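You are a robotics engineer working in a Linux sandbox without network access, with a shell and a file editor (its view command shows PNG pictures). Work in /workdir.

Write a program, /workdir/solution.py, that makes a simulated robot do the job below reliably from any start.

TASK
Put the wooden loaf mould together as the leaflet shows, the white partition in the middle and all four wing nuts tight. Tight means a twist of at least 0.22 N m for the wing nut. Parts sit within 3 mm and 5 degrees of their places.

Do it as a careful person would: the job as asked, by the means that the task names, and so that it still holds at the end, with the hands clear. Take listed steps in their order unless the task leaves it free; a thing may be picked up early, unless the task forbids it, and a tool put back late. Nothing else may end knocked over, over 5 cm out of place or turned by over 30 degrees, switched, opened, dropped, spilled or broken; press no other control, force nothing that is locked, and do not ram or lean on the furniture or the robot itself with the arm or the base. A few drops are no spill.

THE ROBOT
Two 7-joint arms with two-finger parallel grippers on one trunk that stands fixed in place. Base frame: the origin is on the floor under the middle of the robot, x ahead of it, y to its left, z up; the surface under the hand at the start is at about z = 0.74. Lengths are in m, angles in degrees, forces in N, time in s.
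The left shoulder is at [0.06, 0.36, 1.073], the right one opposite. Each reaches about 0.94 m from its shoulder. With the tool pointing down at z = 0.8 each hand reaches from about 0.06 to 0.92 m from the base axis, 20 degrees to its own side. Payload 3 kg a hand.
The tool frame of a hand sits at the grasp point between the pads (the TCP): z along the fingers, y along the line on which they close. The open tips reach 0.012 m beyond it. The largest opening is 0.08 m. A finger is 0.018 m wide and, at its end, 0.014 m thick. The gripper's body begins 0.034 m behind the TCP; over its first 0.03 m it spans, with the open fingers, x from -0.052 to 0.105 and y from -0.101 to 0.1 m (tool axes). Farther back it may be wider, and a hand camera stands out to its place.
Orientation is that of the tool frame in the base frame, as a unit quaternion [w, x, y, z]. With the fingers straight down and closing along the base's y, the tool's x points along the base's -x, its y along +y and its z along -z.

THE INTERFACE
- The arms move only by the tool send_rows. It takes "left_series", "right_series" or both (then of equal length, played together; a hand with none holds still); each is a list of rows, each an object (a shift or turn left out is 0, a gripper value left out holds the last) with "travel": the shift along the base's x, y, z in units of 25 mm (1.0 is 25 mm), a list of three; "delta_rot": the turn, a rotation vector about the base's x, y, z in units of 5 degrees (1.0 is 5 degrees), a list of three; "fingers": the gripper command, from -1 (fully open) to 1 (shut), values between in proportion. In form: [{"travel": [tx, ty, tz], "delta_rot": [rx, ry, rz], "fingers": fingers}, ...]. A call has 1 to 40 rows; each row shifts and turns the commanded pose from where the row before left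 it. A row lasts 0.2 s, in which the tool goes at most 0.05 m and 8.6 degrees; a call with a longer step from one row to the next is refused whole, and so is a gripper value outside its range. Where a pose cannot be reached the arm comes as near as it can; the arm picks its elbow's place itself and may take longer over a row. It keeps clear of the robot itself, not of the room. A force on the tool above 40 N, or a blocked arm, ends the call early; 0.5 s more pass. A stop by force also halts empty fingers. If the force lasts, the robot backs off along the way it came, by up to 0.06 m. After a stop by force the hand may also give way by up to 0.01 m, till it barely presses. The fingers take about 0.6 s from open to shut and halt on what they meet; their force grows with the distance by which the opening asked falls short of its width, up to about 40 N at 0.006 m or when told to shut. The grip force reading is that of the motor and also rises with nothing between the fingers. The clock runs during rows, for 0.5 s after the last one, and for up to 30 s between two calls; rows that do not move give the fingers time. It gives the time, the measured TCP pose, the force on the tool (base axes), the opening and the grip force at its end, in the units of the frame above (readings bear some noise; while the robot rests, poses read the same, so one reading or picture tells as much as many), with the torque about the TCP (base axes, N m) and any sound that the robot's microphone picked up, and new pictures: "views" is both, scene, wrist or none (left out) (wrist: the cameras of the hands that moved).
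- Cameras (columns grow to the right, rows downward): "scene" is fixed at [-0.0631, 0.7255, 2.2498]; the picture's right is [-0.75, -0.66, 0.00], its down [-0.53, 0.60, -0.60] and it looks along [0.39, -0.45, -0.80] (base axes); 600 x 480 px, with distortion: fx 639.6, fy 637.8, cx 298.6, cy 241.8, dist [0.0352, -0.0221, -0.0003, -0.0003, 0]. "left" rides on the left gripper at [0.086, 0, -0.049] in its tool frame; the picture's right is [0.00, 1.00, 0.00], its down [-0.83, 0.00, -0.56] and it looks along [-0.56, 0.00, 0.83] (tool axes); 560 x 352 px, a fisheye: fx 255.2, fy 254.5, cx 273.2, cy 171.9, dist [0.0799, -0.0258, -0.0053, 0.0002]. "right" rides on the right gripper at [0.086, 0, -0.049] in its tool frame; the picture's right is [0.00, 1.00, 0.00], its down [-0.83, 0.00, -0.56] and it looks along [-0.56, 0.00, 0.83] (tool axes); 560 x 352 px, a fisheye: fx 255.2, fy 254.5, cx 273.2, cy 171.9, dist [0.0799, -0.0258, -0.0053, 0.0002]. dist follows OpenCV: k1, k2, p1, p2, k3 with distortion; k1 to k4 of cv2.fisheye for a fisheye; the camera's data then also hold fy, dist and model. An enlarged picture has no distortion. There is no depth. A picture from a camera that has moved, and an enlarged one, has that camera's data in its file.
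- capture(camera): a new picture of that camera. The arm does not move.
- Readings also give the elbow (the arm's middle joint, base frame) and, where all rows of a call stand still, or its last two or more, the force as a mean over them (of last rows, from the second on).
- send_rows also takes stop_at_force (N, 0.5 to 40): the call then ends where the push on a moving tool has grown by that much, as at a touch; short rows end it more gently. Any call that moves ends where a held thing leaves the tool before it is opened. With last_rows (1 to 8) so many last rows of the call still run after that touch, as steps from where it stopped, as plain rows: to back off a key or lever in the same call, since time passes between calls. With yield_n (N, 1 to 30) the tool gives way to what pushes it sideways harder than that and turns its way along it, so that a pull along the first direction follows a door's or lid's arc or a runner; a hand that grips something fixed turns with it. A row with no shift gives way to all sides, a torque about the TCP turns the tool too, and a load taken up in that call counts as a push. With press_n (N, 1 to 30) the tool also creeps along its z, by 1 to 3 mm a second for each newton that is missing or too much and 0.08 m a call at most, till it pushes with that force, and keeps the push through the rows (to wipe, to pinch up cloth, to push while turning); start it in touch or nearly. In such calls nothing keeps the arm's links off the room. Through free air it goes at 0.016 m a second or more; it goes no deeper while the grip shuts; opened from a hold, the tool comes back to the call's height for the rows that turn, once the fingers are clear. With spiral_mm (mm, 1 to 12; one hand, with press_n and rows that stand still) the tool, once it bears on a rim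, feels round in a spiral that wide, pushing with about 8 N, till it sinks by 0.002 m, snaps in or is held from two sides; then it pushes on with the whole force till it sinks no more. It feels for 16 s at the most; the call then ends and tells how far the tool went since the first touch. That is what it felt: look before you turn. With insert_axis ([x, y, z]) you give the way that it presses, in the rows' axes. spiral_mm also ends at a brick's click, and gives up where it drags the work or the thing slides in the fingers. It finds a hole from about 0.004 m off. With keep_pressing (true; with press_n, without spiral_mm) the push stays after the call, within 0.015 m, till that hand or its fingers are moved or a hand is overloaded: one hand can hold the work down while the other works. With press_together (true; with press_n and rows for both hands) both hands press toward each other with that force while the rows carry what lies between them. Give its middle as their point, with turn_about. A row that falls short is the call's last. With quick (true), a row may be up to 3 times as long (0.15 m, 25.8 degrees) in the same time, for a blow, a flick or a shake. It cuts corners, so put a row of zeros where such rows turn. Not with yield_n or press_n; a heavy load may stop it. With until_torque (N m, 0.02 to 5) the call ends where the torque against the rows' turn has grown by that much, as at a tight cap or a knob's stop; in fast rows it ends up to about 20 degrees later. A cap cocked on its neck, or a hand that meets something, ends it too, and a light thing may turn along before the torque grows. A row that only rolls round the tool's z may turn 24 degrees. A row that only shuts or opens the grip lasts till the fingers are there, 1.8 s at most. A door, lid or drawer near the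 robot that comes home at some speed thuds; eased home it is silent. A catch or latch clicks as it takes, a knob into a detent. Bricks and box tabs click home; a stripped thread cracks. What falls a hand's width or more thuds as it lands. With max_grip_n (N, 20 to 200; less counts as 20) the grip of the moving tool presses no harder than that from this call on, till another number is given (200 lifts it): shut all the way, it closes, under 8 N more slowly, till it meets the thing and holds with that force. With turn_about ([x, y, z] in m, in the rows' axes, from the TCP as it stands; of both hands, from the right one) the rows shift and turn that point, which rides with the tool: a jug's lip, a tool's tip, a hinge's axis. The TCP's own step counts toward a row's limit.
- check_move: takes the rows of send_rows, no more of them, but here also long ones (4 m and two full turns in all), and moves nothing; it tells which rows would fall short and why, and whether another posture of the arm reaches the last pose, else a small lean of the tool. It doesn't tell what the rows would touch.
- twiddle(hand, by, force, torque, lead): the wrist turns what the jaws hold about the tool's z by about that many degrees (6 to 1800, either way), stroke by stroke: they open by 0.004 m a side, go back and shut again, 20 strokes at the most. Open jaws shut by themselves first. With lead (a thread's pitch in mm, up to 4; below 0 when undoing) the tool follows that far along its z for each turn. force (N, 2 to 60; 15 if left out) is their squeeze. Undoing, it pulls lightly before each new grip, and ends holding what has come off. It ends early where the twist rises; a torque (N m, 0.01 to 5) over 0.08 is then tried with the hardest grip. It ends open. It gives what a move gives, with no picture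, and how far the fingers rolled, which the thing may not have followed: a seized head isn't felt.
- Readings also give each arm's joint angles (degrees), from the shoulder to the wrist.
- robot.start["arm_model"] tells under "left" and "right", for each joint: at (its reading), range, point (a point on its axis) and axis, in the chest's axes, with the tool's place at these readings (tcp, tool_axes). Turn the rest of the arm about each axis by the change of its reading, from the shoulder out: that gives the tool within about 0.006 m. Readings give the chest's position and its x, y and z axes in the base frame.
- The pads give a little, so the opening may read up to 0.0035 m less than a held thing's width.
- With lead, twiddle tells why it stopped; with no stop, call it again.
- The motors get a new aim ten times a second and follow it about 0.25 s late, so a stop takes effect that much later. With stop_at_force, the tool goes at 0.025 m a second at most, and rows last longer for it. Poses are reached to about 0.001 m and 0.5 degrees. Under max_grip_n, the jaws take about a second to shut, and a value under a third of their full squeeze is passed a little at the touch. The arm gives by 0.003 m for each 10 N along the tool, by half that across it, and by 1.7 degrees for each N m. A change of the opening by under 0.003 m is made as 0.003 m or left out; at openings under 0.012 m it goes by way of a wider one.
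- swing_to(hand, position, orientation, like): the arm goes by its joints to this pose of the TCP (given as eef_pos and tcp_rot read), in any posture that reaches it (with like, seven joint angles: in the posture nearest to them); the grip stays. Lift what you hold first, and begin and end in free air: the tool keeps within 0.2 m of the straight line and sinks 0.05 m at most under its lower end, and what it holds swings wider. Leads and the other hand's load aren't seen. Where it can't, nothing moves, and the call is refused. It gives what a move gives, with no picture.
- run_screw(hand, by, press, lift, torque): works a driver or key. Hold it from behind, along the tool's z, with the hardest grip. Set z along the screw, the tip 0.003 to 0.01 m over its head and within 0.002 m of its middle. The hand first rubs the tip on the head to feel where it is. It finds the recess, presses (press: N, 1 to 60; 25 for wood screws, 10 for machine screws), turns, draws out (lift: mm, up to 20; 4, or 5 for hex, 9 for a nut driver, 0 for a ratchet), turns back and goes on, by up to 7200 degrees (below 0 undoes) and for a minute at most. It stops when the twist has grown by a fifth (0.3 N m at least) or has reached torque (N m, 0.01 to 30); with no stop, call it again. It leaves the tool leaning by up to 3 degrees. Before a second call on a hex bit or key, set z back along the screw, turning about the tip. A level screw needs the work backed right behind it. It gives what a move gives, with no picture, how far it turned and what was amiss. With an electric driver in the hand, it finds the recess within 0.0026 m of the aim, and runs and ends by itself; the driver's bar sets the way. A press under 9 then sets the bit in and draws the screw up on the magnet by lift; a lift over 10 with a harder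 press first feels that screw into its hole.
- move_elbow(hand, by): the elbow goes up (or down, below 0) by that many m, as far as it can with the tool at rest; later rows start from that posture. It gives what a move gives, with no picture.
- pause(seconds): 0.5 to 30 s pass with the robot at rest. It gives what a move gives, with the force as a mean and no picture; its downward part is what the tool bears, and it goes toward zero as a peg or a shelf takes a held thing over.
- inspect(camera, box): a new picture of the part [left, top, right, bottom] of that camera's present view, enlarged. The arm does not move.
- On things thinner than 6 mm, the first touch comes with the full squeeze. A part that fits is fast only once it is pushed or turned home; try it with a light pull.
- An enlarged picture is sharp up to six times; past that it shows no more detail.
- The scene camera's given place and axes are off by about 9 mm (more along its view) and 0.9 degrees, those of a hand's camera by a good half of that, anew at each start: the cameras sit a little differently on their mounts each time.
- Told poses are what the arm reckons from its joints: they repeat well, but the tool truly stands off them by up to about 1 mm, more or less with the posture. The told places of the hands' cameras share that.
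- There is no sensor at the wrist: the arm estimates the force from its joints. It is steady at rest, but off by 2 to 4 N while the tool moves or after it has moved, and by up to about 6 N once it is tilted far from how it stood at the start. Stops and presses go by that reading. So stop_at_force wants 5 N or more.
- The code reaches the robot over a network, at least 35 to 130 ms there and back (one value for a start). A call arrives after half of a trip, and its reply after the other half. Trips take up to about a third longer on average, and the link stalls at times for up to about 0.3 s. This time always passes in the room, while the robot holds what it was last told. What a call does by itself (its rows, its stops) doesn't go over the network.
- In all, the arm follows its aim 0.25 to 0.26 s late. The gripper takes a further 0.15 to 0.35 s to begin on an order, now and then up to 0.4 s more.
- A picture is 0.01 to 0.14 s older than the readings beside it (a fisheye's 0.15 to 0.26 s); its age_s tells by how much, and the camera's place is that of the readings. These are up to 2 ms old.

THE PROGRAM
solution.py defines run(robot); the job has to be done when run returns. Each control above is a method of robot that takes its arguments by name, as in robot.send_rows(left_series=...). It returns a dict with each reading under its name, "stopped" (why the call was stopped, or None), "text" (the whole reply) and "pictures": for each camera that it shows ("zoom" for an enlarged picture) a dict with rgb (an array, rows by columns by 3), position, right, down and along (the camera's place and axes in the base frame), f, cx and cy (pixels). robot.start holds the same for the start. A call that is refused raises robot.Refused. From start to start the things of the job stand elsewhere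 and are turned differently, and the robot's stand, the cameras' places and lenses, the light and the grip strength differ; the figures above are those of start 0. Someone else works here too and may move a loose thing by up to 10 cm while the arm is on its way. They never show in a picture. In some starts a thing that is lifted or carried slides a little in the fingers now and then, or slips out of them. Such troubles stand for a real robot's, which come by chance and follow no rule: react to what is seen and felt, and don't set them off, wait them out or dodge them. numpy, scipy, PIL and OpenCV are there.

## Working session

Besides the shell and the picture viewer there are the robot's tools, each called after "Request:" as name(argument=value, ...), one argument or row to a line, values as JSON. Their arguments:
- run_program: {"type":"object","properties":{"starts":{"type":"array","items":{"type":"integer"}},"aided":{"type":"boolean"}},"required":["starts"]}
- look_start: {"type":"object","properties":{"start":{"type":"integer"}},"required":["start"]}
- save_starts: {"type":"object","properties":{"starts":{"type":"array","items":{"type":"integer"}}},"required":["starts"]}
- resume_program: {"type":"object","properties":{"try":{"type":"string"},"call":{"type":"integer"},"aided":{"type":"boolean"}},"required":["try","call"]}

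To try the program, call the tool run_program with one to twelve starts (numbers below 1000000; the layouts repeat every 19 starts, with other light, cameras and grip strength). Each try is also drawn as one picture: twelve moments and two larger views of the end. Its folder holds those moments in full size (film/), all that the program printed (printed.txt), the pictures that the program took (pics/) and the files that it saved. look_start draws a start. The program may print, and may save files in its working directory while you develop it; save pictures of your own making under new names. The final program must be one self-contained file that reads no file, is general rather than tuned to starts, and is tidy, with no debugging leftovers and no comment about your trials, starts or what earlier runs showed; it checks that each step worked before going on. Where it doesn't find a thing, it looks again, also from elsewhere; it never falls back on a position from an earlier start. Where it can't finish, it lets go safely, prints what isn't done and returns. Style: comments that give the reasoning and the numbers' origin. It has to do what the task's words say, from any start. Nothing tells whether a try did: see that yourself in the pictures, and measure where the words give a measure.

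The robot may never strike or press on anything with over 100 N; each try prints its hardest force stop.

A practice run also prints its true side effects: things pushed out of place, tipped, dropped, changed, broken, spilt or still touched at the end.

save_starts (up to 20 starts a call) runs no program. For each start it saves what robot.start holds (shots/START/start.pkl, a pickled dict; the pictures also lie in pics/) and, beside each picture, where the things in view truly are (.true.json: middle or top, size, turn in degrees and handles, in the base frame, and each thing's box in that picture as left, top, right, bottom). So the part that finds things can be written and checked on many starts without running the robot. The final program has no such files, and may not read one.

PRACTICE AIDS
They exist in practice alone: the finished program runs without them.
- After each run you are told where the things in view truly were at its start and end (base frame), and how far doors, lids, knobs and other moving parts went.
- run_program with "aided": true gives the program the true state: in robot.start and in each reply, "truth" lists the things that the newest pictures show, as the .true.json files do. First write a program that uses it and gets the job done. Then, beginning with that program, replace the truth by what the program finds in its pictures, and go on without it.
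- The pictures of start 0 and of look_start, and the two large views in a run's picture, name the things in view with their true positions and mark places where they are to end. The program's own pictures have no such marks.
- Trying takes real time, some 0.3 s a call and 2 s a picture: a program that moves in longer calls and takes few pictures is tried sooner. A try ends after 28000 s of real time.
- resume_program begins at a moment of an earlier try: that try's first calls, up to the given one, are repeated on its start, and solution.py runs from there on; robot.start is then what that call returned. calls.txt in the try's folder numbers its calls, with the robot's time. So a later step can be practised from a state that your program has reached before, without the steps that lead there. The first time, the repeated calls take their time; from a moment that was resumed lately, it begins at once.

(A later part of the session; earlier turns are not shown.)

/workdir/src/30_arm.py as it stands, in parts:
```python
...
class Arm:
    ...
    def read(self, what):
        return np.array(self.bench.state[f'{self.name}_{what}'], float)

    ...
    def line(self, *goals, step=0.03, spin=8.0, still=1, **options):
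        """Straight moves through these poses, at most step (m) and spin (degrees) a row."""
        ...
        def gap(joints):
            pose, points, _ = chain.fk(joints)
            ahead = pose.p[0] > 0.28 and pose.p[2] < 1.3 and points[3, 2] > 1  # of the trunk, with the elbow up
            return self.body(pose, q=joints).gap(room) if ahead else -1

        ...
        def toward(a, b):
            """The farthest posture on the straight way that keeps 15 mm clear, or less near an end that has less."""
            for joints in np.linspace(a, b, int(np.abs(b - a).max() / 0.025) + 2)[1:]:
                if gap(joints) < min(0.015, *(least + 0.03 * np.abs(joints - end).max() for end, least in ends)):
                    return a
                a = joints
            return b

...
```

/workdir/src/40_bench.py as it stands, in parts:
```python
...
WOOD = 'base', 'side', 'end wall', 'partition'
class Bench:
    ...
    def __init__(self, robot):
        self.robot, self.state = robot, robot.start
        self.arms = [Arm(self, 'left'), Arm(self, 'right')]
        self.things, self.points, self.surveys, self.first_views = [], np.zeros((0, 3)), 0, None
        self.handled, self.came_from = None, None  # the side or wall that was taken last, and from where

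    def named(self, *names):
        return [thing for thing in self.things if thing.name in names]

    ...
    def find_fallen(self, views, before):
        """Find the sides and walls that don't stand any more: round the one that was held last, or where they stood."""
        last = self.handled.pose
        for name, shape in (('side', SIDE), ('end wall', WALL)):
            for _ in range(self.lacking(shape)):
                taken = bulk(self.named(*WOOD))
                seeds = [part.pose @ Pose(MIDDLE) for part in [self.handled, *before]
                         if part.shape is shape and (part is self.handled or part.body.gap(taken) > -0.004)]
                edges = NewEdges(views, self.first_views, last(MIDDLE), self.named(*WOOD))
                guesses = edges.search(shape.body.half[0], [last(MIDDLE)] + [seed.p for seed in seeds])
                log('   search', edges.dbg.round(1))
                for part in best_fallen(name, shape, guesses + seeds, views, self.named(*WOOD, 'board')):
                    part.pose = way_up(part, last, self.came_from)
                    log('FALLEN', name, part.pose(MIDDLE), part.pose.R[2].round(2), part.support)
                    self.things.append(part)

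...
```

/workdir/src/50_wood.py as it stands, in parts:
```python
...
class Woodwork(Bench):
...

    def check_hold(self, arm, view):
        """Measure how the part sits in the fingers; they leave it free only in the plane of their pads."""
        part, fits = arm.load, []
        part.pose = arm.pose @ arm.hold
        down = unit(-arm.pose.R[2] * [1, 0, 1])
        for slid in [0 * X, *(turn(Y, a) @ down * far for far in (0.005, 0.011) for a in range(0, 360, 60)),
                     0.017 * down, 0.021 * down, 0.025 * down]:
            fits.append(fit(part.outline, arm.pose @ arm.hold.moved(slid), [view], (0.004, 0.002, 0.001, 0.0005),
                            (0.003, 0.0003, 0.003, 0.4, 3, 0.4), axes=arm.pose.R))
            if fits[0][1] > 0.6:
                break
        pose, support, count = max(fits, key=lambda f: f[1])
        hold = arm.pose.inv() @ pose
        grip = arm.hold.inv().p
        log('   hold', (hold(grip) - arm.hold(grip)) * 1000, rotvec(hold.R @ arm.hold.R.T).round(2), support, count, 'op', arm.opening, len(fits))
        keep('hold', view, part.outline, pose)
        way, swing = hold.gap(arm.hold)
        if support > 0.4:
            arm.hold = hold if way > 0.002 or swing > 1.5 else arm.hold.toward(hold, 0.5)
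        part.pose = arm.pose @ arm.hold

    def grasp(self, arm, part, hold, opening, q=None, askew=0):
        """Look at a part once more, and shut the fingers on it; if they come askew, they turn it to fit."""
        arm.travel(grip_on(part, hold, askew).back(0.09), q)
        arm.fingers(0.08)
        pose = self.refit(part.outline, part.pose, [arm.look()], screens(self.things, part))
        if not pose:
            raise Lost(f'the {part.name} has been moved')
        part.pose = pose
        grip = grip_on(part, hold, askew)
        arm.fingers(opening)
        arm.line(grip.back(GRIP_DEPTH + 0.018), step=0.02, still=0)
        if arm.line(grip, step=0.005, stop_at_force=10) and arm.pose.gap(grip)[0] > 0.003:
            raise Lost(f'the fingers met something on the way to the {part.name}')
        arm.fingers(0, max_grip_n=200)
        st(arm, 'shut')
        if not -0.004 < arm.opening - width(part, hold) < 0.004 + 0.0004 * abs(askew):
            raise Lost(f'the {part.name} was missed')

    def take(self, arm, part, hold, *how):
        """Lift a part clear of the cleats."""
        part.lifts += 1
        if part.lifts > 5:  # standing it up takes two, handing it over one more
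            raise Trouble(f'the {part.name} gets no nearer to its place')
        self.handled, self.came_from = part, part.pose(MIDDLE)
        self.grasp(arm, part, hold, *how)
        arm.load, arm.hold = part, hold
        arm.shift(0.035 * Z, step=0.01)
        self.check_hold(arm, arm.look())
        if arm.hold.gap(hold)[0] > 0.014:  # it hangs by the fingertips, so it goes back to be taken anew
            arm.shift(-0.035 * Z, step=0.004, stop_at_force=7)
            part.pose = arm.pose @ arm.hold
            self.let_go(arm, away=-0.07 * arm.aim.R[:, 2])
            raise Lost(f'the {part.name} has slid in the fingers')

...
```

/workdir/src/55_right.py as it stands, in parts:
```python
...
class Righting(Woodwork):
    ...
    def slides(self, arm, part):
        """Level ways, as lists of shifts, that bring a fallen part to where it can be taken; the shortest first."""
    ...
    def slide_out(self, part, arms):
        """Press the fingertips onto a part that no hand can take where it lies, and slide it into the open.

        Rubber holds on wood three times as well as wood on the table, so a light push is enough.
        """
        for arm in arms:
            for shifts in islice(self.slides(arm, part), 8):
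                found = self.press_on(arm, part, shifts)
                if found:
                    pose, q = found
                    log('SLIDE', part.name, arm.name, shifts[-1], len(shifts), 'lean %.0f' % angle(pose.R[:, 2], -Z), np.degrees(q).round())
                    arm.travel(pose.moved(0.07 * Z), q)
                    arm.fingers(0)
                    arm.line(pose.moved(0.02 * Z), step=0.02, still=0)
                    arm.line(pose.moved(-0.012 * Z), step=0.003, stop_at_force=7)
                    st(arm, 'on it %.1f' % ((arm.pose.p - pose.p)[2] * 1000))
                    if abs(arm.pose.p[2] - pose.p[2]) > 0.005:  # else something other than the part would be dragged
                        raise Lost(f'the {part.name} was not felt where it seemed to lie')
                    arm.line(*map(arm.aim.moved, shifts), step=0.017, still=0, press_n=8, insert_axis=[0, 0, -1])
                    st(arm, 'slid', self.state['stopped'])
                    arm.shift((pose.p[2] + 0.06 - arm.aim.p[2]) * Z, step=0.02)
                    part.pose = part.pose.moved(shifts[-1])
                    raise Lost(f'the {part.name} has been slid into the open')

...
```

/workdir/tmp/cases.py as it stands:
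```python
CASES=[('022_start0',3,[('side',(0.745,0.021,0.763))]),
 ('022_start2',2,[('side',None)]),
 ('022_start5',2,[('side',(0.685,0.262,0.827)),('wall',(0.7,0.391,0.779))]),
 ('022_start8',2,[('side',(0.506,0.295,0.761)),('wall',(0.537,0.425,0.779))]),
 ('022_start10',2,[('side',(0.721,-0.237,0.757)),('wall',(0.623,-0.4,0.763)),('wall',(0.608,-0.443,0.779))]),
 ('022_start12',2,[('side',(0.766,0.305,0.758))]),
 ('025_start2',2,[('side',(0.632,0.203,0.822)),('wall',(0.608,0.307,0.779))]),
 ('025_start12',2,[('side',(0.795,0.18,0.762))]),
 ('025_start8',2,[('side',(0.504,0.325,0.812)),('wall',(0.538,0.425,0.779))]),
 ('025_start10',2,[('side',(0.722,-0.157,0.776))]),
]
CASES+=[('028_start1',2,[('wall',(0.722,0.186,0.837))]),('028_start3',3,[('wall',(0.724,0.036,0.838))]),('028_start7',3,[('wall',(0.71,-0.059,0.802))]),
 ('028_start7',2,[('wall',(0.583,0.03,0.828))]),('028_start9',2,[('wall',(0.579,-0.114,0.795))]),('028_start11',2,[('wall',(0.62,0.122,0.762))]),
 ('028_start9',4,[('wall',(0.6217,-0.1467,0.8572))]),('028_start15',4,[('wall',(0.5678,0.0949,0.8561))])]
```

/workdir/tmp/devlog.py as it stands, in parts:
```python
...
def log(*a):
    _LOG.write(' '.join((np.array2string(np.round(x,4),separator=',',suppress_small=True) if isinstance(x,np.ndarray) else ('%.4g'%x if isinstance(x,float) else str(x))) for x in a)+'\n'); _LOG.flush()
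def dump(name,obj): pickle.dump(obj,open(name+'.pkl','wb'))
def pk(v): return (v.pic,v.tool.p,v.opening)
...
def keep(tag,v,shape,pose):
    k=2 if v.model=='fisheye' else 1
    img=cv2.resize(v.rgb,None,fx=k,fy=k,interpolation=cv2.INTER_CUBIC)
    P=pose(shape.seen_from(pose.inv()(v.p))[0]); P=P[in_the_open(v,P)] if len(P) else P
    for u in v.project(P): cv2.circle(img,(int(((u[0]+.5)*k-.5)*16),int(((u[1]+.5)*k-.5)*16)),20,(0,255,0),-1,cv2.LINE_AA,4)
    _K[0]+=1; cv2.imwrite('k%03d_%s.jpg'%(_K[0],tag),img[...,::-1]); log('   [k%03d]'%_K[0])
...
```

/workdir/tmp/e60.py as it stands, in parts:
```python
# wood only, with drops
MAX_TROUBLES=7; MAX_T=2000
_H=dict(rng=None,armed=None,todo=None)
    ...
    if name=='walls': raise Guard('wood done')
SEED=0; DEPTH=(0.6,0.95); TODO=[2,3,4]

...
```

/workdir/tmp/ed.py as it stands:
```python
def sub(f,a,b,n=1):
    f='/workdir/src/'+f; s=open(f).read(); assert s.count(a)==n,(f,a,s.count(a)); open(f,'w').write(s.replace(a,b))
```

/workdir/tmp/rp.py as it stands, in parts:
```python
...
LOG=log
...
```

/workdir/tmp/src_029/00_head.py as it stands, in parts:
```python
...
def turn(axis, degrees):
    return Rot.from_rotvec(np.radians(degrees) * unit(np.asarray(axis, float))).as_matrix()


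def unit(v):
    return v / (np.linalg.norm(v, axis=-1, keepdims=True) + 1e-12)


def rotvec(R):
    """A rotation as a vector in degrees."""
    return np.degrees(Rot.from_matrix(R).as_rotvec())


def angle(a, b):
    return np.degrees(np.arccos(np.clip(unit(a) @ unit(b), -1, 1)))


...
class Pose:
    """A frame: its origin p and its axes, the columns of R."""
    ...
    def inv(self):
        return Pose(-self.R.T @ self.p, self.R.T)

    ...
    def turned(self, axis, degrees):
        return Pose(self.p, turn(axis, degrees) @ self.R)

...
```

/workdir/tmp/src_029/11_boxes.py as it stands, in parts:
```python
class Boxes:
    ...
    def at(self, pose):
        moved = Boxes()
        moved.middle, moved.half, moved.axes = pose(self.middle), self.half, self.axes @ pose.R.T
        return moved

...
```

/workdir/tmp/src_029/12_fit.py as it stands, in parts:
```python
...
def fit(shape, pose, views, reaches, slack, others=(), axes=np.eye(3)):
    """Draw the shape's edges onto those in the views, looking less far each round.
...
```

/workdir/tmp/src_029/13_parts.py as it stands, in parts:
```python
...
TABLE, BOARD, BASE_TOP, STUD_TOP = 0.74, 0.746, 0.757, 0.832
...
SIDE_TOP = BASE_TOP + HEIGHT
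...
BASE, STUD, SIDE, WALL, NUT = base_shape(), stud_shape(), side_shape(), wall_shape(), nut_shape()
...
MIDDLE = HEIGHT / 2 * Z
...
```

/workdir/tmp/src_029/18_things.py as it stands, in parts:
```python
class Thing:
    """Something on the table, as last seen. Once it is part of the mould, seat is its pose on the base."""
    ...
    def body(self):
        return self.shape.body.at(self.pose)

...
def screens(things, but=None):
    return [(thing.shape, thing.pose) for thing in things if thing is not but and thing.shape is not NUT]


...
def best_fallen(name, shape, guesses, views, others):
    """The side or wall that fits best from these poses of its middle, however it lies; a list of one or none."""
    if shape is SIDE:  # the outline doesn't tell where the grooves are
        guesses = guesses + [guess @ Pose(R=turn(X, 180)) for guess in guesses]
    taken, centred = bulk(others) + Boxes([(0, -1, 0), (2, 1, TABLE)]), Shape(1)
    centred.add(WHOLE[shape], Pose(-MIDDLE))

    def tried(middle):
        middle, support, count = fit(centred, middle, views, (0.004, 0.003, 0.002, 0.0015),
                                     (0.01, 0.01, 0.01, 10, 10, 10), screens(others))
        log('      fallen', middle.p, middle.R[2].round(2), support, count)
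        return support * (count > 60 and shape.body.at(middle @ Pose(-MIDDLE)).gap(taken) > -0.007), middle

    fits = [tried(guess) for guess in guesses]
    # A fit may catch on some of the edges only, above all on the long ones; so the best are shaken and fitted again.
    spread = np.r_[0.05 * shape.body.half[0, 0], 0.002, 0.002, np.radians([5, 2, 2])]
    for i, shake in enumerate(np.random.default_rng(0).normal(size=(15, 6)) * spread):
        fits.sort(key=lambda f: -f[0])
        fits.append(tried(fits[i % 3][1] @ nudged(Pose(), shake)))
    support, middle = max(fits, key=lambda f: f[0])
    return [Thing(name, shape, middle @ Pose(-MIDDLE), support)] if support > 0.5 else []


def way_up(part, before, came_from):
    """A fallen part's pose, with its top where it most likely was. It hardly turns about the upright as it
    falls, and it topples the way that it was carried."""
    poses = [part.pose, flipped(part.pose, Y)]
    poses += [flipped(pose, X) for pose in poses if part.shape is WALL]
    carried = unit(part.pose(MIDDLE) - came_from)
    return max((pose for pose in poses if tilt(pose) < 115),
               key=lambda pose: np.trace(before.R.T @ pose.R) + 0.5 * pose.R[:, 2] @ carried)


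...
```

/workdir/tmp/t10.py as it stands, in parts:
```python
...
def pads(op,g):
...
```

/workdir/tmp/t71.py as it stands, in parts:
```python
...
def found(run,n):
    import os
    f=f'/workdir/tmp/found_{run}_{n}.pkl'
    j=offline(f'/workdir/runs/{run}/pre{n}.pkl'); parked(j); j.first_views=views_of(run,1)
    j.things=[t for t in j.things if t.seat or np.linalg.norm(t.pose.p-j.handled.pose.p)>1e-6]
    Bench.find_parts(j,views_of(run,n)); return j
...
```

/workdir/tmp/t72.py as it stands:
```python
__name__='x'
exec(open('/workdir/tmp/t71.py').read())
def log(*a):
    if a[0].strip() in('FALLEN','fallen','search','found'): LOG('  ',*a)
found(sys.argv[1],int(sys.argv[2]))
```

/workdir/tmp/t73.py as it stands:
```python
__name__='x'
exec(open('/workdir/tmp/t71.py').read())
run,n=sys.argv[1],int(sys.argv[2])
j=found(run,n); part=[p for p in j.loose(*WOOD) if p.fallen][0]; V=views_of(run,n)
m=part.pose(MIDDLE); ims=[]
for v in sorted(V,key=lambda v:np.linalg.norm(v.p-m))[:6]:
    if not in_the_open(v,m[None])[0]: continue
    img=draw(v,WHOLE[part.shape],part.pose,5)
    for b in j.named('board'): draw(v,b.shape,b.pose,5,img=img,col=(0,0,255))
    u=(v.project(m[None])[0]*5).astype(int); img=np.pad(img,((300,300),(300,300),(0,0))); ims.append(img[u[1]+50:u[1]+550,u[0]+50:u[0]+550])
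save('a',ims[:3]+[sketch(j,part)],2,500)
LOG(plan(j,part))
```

```bash
cd /workdir; python3 - <<'E'
exec(open('/workdir/tmp/ed.py').read())
s=open('src/50_wood.py').read()
a=s.index('    def check_hold('); b=s.index('    def grasp(')
s=s[:a]+'''    def check_hold(self, arm, view):
        """Measure how the part sits in the fingers; they leave it free only in the plane of their pads.

        One picture tells its distance to 3 mm only. So it is taken to have slid the way of its weight, if at
        all, unless that doesn't fit the picture.
        """
        part, down = arm.load, unit(-arm.pose.R[2] * [1, 0, 1])
        across = np.cross(Y, down)

        def fitted(slid, aside, swivel, slack):
            guess = Pose(slid * down + aside * across, turn(Y, swivel)) @ arm.hold
            return fit(part.outline, arm.pose @ guess, [view], (0.004, 0.002, 0.001, 0.0005),
                       (slack, 0.0003, 0.003, 0.4, 3, 0.4), axes=arm.pose.R @ np.c_[across, Y, down])

        pose, support, count = fitted(0, 0, 0, 0.0002)
        for starts in (product(np.arange(-3, 7) * 0.004, [0], [0], [0.0002]),
                       product(np.arange(-2, 4) * 0.006, (-0.007, 0, 0.007), range(-27, 28, 9), [0.003])):
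            if support < 0.55:
                best = max((fitted(*start) for start in starts), key=lambda f: f[1] * (f[2] > 20))
                pose, support, count = best if best[1] > support + 0.1 else (pose, support, count)
        hold = arm.pose.inv() @ pose
        log('   hold', (hold @ arm.hold.inv()).p * 1000, rotvec(hold.R @ arm.hold.R.T).round(2), support, count, 'op', arm.opening)
        dump('whold%d' % self.state['t'], (pk(view), arm.fix, arm.hold.p, arm.hold.R, part.shape is SIDE, part.pose.p, part.pose.R))
        keep('hold', view, part.outline, pose)
        way, swing = hold.inv().gap(arm.hold.inv())
        if support > 0.4:  # a small change may as well be the picture's error
            arm.hold = hold if way > 0.003 or swing > 2 else arm.hold.toward(hold, 0.5)
        part.pose = arm.pose @ arm.hold

'''+s[b:]
open('src/50_wood.py','w').write(s)
sub('50_wood.py',"if arm.hold.gap(hold)[0] > 0.014:","if arm.hold.inv().gap(hold.inv())[0] > 0.014:")
sub('18_things.py','''    def tried(middle):
        middle, support, count = fit(centred, middle, views, (0.004, 0.003, 0.002, 0.0015),
                                     (0.01, 0.01, 0.01, 10, 10, 10), screens(others))
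        log('      fallen', middle.p, middle.R[2].round(2), support, count)
        return support * (count > 60 and shape.body.at(middle @ Pose(-MIDDLE)).gap(taken) > -0.007), middle
''','''    def tried(middle, slack=(0.01, 0.01, 0.01, 10, 10, 10), overlap=0.007):
        middle, support, count = fit(centred, middle, views, (0.004, 0.003, 0.002, 0.0015), slack, screens(others))
        log('      fallen', middle.p, middle.R[2].round(2), support, count)
        return support * (count > 60 and shape.body.at(middle @ Pose(-MIDDLE)).gap(taken) > -overlap), middle
''')
sub('18_things.py','''    support, middle = max(fits, key=lambda f: f[0])
''','''    support, middle = max(fits, key=lambda f: f[0])
    # The pictures tell its slant to 6 degrees only, so it is taken to lie level if that fits nearly as well.
    axis = np.abs(middle.R[2]).argmax()
    up = middle.R[:, axis] * np.sign(middle.R[2, axis])
    for height in shape.body.half[0, axis] + np.array([TABLE, BOARD, BASE_TOP, SIDE_TOP]):
        if angle(up, Z) < 10 and abs(height - middle.p[2]) < 0.005:
            level = Pose([*middle.p[:2], height], middle.R).turned(np.cross(up, Z), angle(up, Z))
            share, level = tried(level, (0.01, 0.01, 1e-5, 0.001, 0.001, 10), 0.003)
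            if share > support - 0.07:
                support, middle = max(share, support) + 0.07, level
''')
sub('55_right.py','''            for shifts in islice(self.slides(arm, part), 8):
''','''            # A way that it has been pushed from the same place before is blocked.
            ways = (shifts for shifts in self.slides(arm, part) if not any(
                np.linalg.norm(part.pose(MIDDLE) - start) < 0.01 and angle(shifts[1], way) < 50 for start, way in self.pushes))
            for shifts in islice(ways, 8):
''')
sub('55_right.py','''                    arm.line(*map(arm.aim.moved, shifts), step=0.017, still=0, press_n=8, insert_axis=[0, 0, -1])
''','''                    self.pushes += [(part.pose(MIDDLE), shifts[1])]
                    arm.line(*map(arm.aim.moved, shifts - 0.0025 * Z), step=0.009)  # the arm gives: that presses with 8 N
''')
sub('40_bench.py','''        self.handled, self.came_from = None, None  # the side or wall that was taken last, and from where
''','''        self.handled, self.came_from = None, None  # the side or wall that was taken last, and from where
        self.pushes = []  # from where and which way fallen parts have been slid
''')
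E
python3 tmp/t73.py 030_start2 2; grep -n -B2 -A3 " 33[0-9]\.[0-9] s" runs/030_start2/calls.txt; grep "travel t 3[23]" runs/030_start2/log.txt
```

```text
   FALLEN end wall [ 0.5043,-0.2715, 0.7487] [0.01,1.  ,0.1 ] 0.7738
 | NONE picks [0, 0] SLIDE right [0.04 0.   0.  ] n4 lean 0 3s
181-181 298.4 s pause
182-182 298.5 s capture
183:183 330.8 s send_rows
184:184 332.6 s send_rows
185:185 333.8 s send_rows
186:186 336.0 s send_rows
187:187 337.1 s send_rows
188:188 338.5 s send_rows
189:189 339.7 s send_rows
190-190 341.4 s send_rows
191-191 346.6 s send_rows
192-192 347.4 s send_rows
   travel t 330.8 [ 0.5043,-0.271 , 0.8361] top 1.09 off 0.5 0.0 elbow 0.01 sunk -0.00 q7 -4
```

```bash
cd /workdir; python3 tmp/t72.py 030_start2 2 2>&1 | sort -k8 | grep -E "fallen" | tail -4;  python3 tmp/t72.py 030_start2 2 2>&1 | tail -14
```

```text
         fallen [ 0.5043,-0.2715, 0.7487] [-0.01, 1.  ,-0.1 ] 0.7705 673
         fallen [ 0.5042,-0.2715, 0.7488] [-0.01, 1.  ,-0.1 ] 0.7731 672
         fallen [ 0.5042,-0.2715, 0.7488] [-0.01, 1.  ,-0.1 ] 0.7737 669
         fallen [ 0.5043,-0.2715, 0.7487] [-0.01, 1.  ,-0.1 ] 0.7738 673
         fallen [ 0.5042,-0.2715, 0.7488] [-0.01, 1.  ,-0.1 ] 0.7731 672
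         fallen [ 0.5044,-0.2715, 0.7487] [ 0. , 1. ,-0.1] 0.7711 670
         fallen [ 0.5043,-0.2713, 0.745 ] [ 0., 1.,-0.] 0.5681 604
         fallen [ 0.5044,-0.2715, 0.751 ] [ 0., 1.,-0.] 0.6514 617
   FALLEN end wall [ 0.5043,-0.2715, 0.7487] [0.01,1.  ,0.1 ] 0.7738
   found base [ 0.6196,-0.0301, 0.7408] 90.15 1
   found side [ 0.6714,-0.03  , 0.7584] 90.15 1
   found side [ 0.5675,-0.0303, 0.7573] -89.85 1
   found leaflet [ 0.8527,-0.0833, 0.8357] -83.12 1
   found end wall [ 0.6337,-0.3995, 0.7454] 175.1 0.6867
   found end wall [0.6067,0.3024,0.746 ] 0.05947 0.6368
   found board [ 0.6003,-0.3207, 0.74  ] -4.839 0.667
   found board [0.568 ,0.2721,0.74  ] 0.09013 0.7161
   found end wall [ 0.51  ,-0.2392, 0.7455] -10.06 0.7738
```

```bash
cd /workdir; python3 - <<'E'
exec(open('/workdir/tmp/ed.py').read())
sub('18_things.py','''    def tried(middle, slack=(0.01, 0.01, 0.01, 10, 10, 10), overlap=0.007):
''','''    def tried(middle, slack=(0.01, 0.01, 0.01, 10, 10, 10)):
        """The fitted pose with its support, less 0.03 for each further millimetre that it reaches into other things."""
''')
sub('18_things.py','''        return support * (count > 60 and shape.body.at(middle @ Pose(-MIDDLE)).gap(taken) > -overlap), middle
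''','''        return support * (count > 60) + 30 * min(shape.body.at(middle @ Pose(-MIDDLE)).gap(taken) + 0.001, 0), middle
''')
s=open('src/18_things.py').read()
a=s.index('    for height in shape.body.half[0, axis]'); b=s.index('\n\n\ndef way_up')
s=s[:a]+'''    if angle(up, Z) < 10:
        level = middle.turned(np.cross(up, Z), angle(up, Z))
        share, level = max((tried(Pose([*level.p[:2], floor + shape.body.half[0, axis]], level.R), (0.01, 0.01, 1e-5, 0.001, 0.001, 10))
                            for floor in (TABLE, BOARD, BASE_TOP, SIDE_TOP)), key=lambda f: f[0])
        middle = level if share > support - 0.06 else middle
    return [Thing(name, shape, middle @ Pose(-MIDDLE), support)] if support > 0.47 else []'''+s[b:]
open('src/18_things.py','w').write(s)
E
cat > tmp/t64.py <<'E'
__name__='x'
exec(open('/workdir/tmp/t71.py').read())
def log(*a):
    if a[0].strip()=='fallen': F.append(a)
    if a[0]=='FALLEN':
        o=[f[3] for f in F if np.linalg.norm(f[1]-a[2])>0.015]
        LOG('    ',*a,'other %.2f'%max(o,default=0),'err %.1f'%min([np.linalg.norm(a[2]-T)*1000 for k,T in tr if T],default=-1)); F.clear()
sel=CASES[int(sys.argv[1])::2] if len(sys.argv)<3 else [c for c in CASES if c[0] in sys.argv[2:]][int(sys.argv[1])::2]
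for run,n,tr in sel:
    F=[]; LOG(run,n)
    try: found(run,n)
    except Lost as e: LOG('    ',e)
    except FileNotFoundError as e: LOG('   no file')
    if F: LOG('     none; best',*max(F,key=lambda f:f[3]))
E
echo "CASES+=[('030_start2',2,[('wall',(0.505,-0.272,0.751))])]" >> tmp/cases.py
(python3 tmp/t64.py 0 > tmp/o0 2>&1 &  python3 tmp/t64.py 1 > tmp/o1 2>&1; wait); cat tmp/o0 tmp/o1 | awk '/^0/{printf "\n%s ",$0; next}{printf "%s",$0}' | sed 's/  */ /g; s/FALLEN//g'
```

```text
022_start0 3  side [0.7451,0.0209,0.7625] [ 0.08,-1. , 0. ] 0.6327 other 0.45 err 0.5
022_start5 2  side [0.685 ,0.2611,0.8273] [-0.38,-0.01, 0.92] 0.6426 other 0.43 err 1.0
022_start10 2  side [ 0.7213,-0.2362, 0.7555] [-0.04, 1. , 0.01] 0.6484 other 0.51 err 1.7  end wall [ 0.6226,-0.4008, 0.762 ] [-0., 1.,-0.] 0.7117 other 0.64 err 1.4
025_start2 2  side [0.6315,0.2027,0.8226] [-0.23,-0.34, 0.91] 0.6381 other 0.35 err 0.9  end wall [0.609 ,0.3063,0.7798] [ 0.01,-0.14, 0.99] 0.6751 other 0.34 err 1.4
025_start8 2  side [0.5039,0.3252,0.8124] [0.3 ,0.14,0.95] 0.7456 other 0.39 err 0.5  end wall [0.7663,0.2045,0.8026] [0.24,0.32,0.92] 0.5441 other 0.48 err 288.8
028_start1 2  end wall [0.723 ,0.1856,0.8379] [-0.6 , 0.03, 0.8 ] 0.6198 other 0.46 err 1.3
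028_start7 3  end wall [ 0.7098,-0.0597, 0.802 ] [-1.,-0., 0.] 0.6365 other 0.46 err 0.7
028_start9 2 not all the wooden parts were found none; best fallen [ 0.5712,-0.1054, 0.7821] [0.62,0.74,0.27] 0.4673 570
028_start9 4  end wall [ 0.6217,-0.1468, 0.856 ] [-0.,-0., 1.] 0.6496 other 0.47 err 1.2
030_start2 2  end wall [ 0.5045,-0.2716, 0.751 ] [-0.,-1.,-0.] 0.6671 other 0.48 err 0.7
022_start2 2 
022_start8 2  side [0.5058,0.2954,0.7617] [ 0.04, 0.99,-0.11] 0.6783 other 0.51 err 0.8
022_start12 2  side [0.766 ,0.3045,0.758 ] [ 0.,-1., 0.] 0.6256 other 0.50 err 0.5
025_start12 2  side [0.795 ,0.1799,0.7626] [-0.07, 1. ,-0.02] 0.6462 other 0.44 err 0.6
025_start10 2 
028_start3 3  end wall [0.7241,0.0358,0.8378] [-0.55, 0.35, 0.76] 0.6771 other 0.44 err 0.3
028_start7 2  end wall [0.5833,0.0295,0.828 ] [ 0., 1.,-0.] 0.6812 other 0.37 err 0.6
028_start11 2  end wall [0.6192,0.1221,0.762 ] [0.,1.,0.] 0.6568 other 0.48 err 0.8
028_start15 4  end wall [0.568,0.095,0.856] [-0.,-0., 1.] 0.6839 other 0.46 err 0.3
```

```bash
cd /workdir; python3 - <<'E'
exec(open('/workdir/tmp/ed.py').read())
sub('40_bench.py',"views, self.named(*WOOD, 'board')):","views, self.named(*WOOD, 'board', 'leaflet')):")
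E
sed -i 's/^SEED=0; DEPTH=(0.6,0.95); TODO=\[2,3,4\]/SEED=1; DEPTH=(0.15,0.95); TODO=[0,1,3]/; s/^MAX_TROUBLES=7; MAX_T=2000/MAX_TROUBLES=9; MAX_T=2200/' tmp/e60.py; tmp/mk.sh tmp/e60.py; cat tmp/fl.sh
```

```text
#!/bin/bash
# fallen-wood digest
for r in "$@"; do echo "== $r"; sed -n '/DROP\|slipped/,$p' runs/$r/log.txt | grep -E 'DROP|EXC|FALLEN|STAND|SLIDE|stood|on it|slid t|detour|GUARD|Error|truth.*tilt.: [1-9]|^(side|end wall|partition) ' | sed -E "s/'//g; s/name: //; s/centre: //; s/foot_top_z.*//; s/EXC carry_on > //" | cut -c1-170 | awk '!s[$0]++'; done
```

Request:
run_program(
  starts=[4,6,13,14,16,17],
  aided=true,
)

```text
start 4: the program ran to its end; ended at 1316 s after 736 calls; force stops 2, the hardest at 40 N; side effects: none; picture: runs/031_start4/film.png
truly, at the start (base frame, m): studded base board middle [0.521, -0.084, 0.786], turned 3.0 degrees; grooved side middle [0.447, 0.201, 0.779], turned -97.0 degrees; end wall middle [0.546, 0.231, 0.779], turned -101.0 degrees; grooved side middle [0.479, -0.268, 0.779], turned -6.0 degrees; end wall middle [0.511, -0.349, 0.779], turned -96.0 degrees; loaf partition middle [0.503, -0.418, 0.779], turned -96.0 degrees; wing nut middle [0.584, 0.19, 0.752], turned 23.0 degrees; wing nut middle [0.639, 0.266, 0.752], turned -80.0 degrees; wing nut middle [0.388, -0.308, 0.752], turned -6.0 degrees; wing nut middle [0.405, -0.43, 0.752], turned -98.0 degrees; left mould parts board middle [0.501, 0.209, 0.749], turned -101.0 degrees; right mould parts board middle [0.472, -0.34, 0.749], turned -96.0 degrees; loaf mould leaflet middle [0.801, 0.065, 0.873], turned -94.0 degrees
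truly, at the end (base frame, m): studded base board middle [0.48, -0.086, 0.786], turned 3.0 degrees; grooved side middle [0.476, -0.033, 0.79], turned -177.0 degrees; end wall middle [0.382, -0.089, 0.79], turned 3.0 degrees; grooved side middle [0.482, -0.138, 0.79], turned 4.0 degrees; end wall middle [0.574, -0.08, 0.79], turned -177.0 degrees; loaf partition middle [0.478, -0.086, 0.79], turned 3.0 degrees; wing nut middle [0.585, 0.191, 0.752], turned 23.0 degrees; wing nut middle [0.639, 0.267, 0.752], turned -80.0 degrees; wing nut middle [0.388, -0.308, 0.752], turned -6.0 degrees; wing nut middle [0.405, -0.43, 0.752], turned -98.0 degrees; right mould parts board middle [0.472, -0.339, 0.749], turned -96.0 degrees; left mould parts board middle [0.501, 0.209, 0.749], turned -101.0 degrees; loaf mould leaflet middle [0.801, 0.065, 0.873], turned -94.0 degrees

start 6: the program ran to its end; ended at 1658 s after 924 calls; force stops 0; side effects: none; picture: runs/031_start6/film.png
truly, at the start (base frame, m): studded base board middle [0.673, -0.068, 0.786], turned -141.0 degrees; grooved side middle [0.605, 0.179, 0.779], turned -169.0 degrees; end wall middle [0.678, 0.26, 0.779], turned -83.0 degrees; grooved side middle [0.663, -0.298, 0.779], turned 0.0 degrees; end wall middle [0.703, -0.375, 0.779], turned -90.0 degrees; loaf partition middle [0.702, -0.445, 0.779], turned -90.0 degrees; wing nut middle [0.478, 0.217, 0.748], turned -81.0 degrees; wing nut middle [0.475, 0.262, 0.748], turned -8.0 degrees; wing nut middle [0.512, -0.39, 0.752], turned 50.0 degrees; wing nut middle [0.7, -0.485, 0.75], turned 46.0 degrees; right mould parts board middle [0.663, -0.37, 0.749], turned -90.0 degrees; left mould parts board middle [0.642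, 0.226, 0.749], turned -83.0 degrees
truly, at the end (base frame, m): studded base board middle [0.633, -0.063, 0.786], turned -142.0 degrees; grooved side middle [0.6, -0.023, 0.79], turned -142.0 degrees; end wall middle [0.706, -0.003, 0.79], turned -142.0 degrees; grooved side middle [0.664, -0.104, 0.79], turned 38.0 degrees; end wall middle [0.557, -0.124, 0.79], turned -142.0 degrees; loaf partition middle [0.632, -0.064, 0.79], turned 38.0 degrees; wing nut middle [0.478, 0.217, 0.748], turned -81.0 degrees; wing nut middle [0.475, 0.262, 0.748], turned -7.0 degrees; wing nut middle [0.512, -0.39, 0.752], turned 50.0 degrees; left mould parts board middle [0.642, 0.226, 0.749], turned -83.0 degrees; loaf mould leaflet middle [0.955, 0.015, 0.873], turned -93.0 degrees; right mould parts board middle [0.663, -0.37, 0.749], turned -90.0 degrees

start 13: the program ran to its end; ended at 1337 s after 748 calls; force stops 0; side effects: none; picture: runs/031_start13/film.png
truly, at the start (base frame, m): studded base board middle [0.678, 0.002, 0.786], turned -10.0 degrees; grooved side middle [0.604, 0.239, 0.779], turned 176.0 degrees; end wall middle [0.725, 0.356, 0.779], turned -96.0 degrees; grooved side middle [0.615, -0.192, 0.779], turned 5.0 degrees; end wall middle [0.662, -0.265, 0.779], turned -85.0 degrees; loaf partition middle [0.668, -0.335, 0.779], turned -85.0 degrees; wing nut middle [0.637, 0.385, 0.752], turned 58.0 degrees; wing nut middle [0.786, 0.39, 0.752], turned 133.0 degrees; wing nut middle [0.509, -0.292, 0.752], turned 82.0 degrees; wing nut middle [0.523, -0.337, 0.756], turned -10.0 degrees; right mould parts board middle [0.621, -0.264, 0.749], turned -85.0 degrees; left mould parts board middle [0.682, 0.33, 0.749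], turned -96.0 degrees
truly, at the end (base frame, m): studded base board middle [0.64, 0.011, 0.786], turned -9.0 degrees; grooved side middle [0.736, 0.242, 0.779], turned -30.0 degrees; end wall middle [0.61, 0.159, 0.773], turned 1.0 degrees; grooved side middle [0.618, -0.224, 0.779], turned 0.0 degrees; end wall middle [0.622, -0.099, 0.745], turned 98.0 degrees; loaf partition middle [0.668, -0.335, 0.779], turned -85.0 degrees; wing nut middle [0.636, 0.384, 0.752], turned 58.0 degrees; wing nut middle [0.785, 0.391, 0.752], turned 133.0 degrees; wing nut middle [0.509, -0.292, 0.752], turned 82.0 degrees; wing nut middle [0.523, -0.337, 0.756], turned -10.0 degrees; right mould parts board middle [0.622, -0.264, 0.749], turned -85.0 degrees

start 14: the program ran to its end; ended at 639 s after 406 calls; force stops 0; side effects: none; picture: runs/031_start14/film.png
truly, at the start (base frame, m): studded base board middle [0.579, -0.022, 0.786], turned 165.0 degrees; grooved side middle [0.669, 0.232, 0.779], turned 3.0 degrees; end wall middle [0.618, 0.268, 0.779], turned -86.0 degrees; grooved side middle [0.531, -0.294, 0.779], turned 13.0 degrees; end wall middle [0.587, -0.36, 0.779], turned -77.0 degrees; loaf partition middle [0.603, -0.428, 0.779], turned -77.0 degrees; wing nut middle [0.707, 0.301, 0.752], turned 120.0 degrees; wing nut middle [0.573, 0.336, 0.752], turned 170.0 degrees; wing nut middle [0.383, -0.38, 0.748], turned -111.0 degrees; wing nut middle [0.405, -0.473, 0.746], turned 59.0 degrees; left mould parts board middle [0.58, 0.235, 0.749], turned -86.0 degrees; right mould parts board middle [0.547, -0.364, 0.749], turned -77.0 degrees
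truly, at the end (base frame, m): studded base board middle [0.579, -0.023, 0.786], turned 165.0 degrees; grooved side middle [0.591, 0.028, 0.79], turned 165.0 degrees; end wall middle [0.485, 0.003, 0.79], turned 165.0 degrees; grooved side middle [0.564, -0.074, 0.79], turned -15.0 degrees; end wall middle [0.67, -0.048, 0.79], turned -15.0 degrees; loaf partition middle [0.577, -0.023, 0.79], turned -15.0 degrees; wing nut middle [0.708, 0.3, 0.752], turned 120.0 degrees; wing nut middle [0.573, 0.336, 0.752], turned 170.0 degrees; wing nut middle [0.383, -0.38, 0.748], turned -111.0 degrees; wing nut middle [0.405, -0.473, 0.746], turned 59.0 degrees; left mould parts board middle [0.58, 0.235, 0.749], turned -86.0 degrees; loaf mould leaflet middle [0.906, -0.061, 0.873], turned -92.0 degrees; right mould parts board middle [0.547, -0.364, 0.749], turned -77.0 degrees

start 16: the program ran to its end; ended at 704 s after 419 calls; force stops 0; side effects: none; picture: runs/031_start16/film.png
truly, at the start (base frame, m): studded base board middle [0.68, 0.014, 0.786], turned 173.0 degrees; grooved side middle [0.685, 0.323, 0.779], turned 23.0 degrees; end wall middle [0.682, 0.432, 0.779], turned -67.0 degrees; grooved side middle [0.661, -0.175, 0.779], turned -8.0 degrees; end wall middle [0.69, -0.257, 0.779], turned -98.0 degrees; loaf partition middle [0.68, -0.326, 0.779], turned -98.0 degrees; wing nut middle [0.563, 0.343, 0.756], turned 13.0 degrees; wing nut middle [0.764, 0.463, 0.752], turned 3.0 degrees; wing nut middle [0.534, -0.206, 0.752], turned -118.0 degrees; wing nut middle [0.539, -0.334, 0.752], turned -9.0 degrees; left mould parts board middle [0.657, 0.389, 0.749], turned -67.0 degrees; right mould parts board middle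 [0.651, -0.246, 0.749], turned -98.0 degrees
truly, at the end (base frame, m): studded base board middle [0.641, 0.019, 0.786], turned 172.0 degrees; grooved side middle [0.648, 0.072, 0.79], turned 172.0 degrees; end wall middle [0.545, 0.034, 0.79], turned 172.0 degrees; grooved side middle [0.633, -0.033, 0.79], turned -8.0 degrees; end wall middle [0.735, 0.006, 0.79], turned 172.0 degrees; loaf partition middle [0.64, 0.019, 0.79], turned 172.0 degrees; wing nut middle [0.563, 0.343, 0.756], turned 13.0 degrees; wing nut middle [0.765, 0.463, 0.752], turned 3.0 degrees; wing nut middle [0.534, -0.205, 0.752], turned -118.0 degrees; wing nut middle [0.539, -0.334, 0.752], turned -9.0 degrees; right mould parts board middle [0.651, -0.246, 0.749], turned -98.0 degrees; loaf mould leaflet middle [0.971, 0.093, 0.873], turned -86.0 degrees; left mould parts board middle [0.657, 0.389, 0.749], turned -67.0 degrees

start 17: the program ran to its end; ended at 1487 s after 836 calls; force stops 0; side effects: none; picture: runs/031_start17/film.png
truly, at the start (base frame, m): studded base board middle [0.674, -0.002, 0.786], turned -26.0 degrees; grooved side middle [0.676, 0.209, 0.779], turned -1.0 degrees; end wall middle [0.719, 0.311, 0.779], turned -91.0 degrees; grooved side middle [0.676, -0.205, 0.779], turned -7.0 degrees; end wall middle [0.706, -0.287, 0.779], turned -97.0 degrees; loaf partition middle [0.697, -0.356, 0.779], turned -97.0 degrees; wing nut middle [0.633, 0.327, 0.752], turned 53.0 degrees; wing nut middle [0.67, 0.388, 0.752], turned -16.0 degrees; wing nut middle [0.506, -0.266, 0.747], turned 157.0 degrees; wing nut middle [0.554, -0.328, 0.756], turned -22.0 degrees; right mould parts board middle [0.666, -0.277, 0.749], turned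 -97.0 degrees; left mould parts board middle [0.678, 0.281, 0.749], turned -91.0 degrees
truly, at the end (base frame, m): studded base board middle [0.639, -0.024, 0.786], turned -26.0 degrees; grooved side middle [0.661, 0.024, 0.79], turned 154.0 degrees; end wall middle [0.551, 0.019, 0.79], turned 154.0 degrees; grooved side middle [0.615, -0.071, 0.79], turned -26.0 degrees; end wall middle [1.147, -0.33, 0.773], turned 91.0 degrees; loaf partition middle [0.697, -0.356, 0.779], turned -97.0 degrees; wing nut middle [0.633, 0.327, 0.752], turned 53.0 degrees; wing nut middle [0.67, 0.388, 0.752], turned -16.0 degrees; wing nut middle [0.505, -0.268, 0.747], turned 158.0 degrees; wing nut middle [0.554, -0.328, 0.756], turned -22.0 degrees
```

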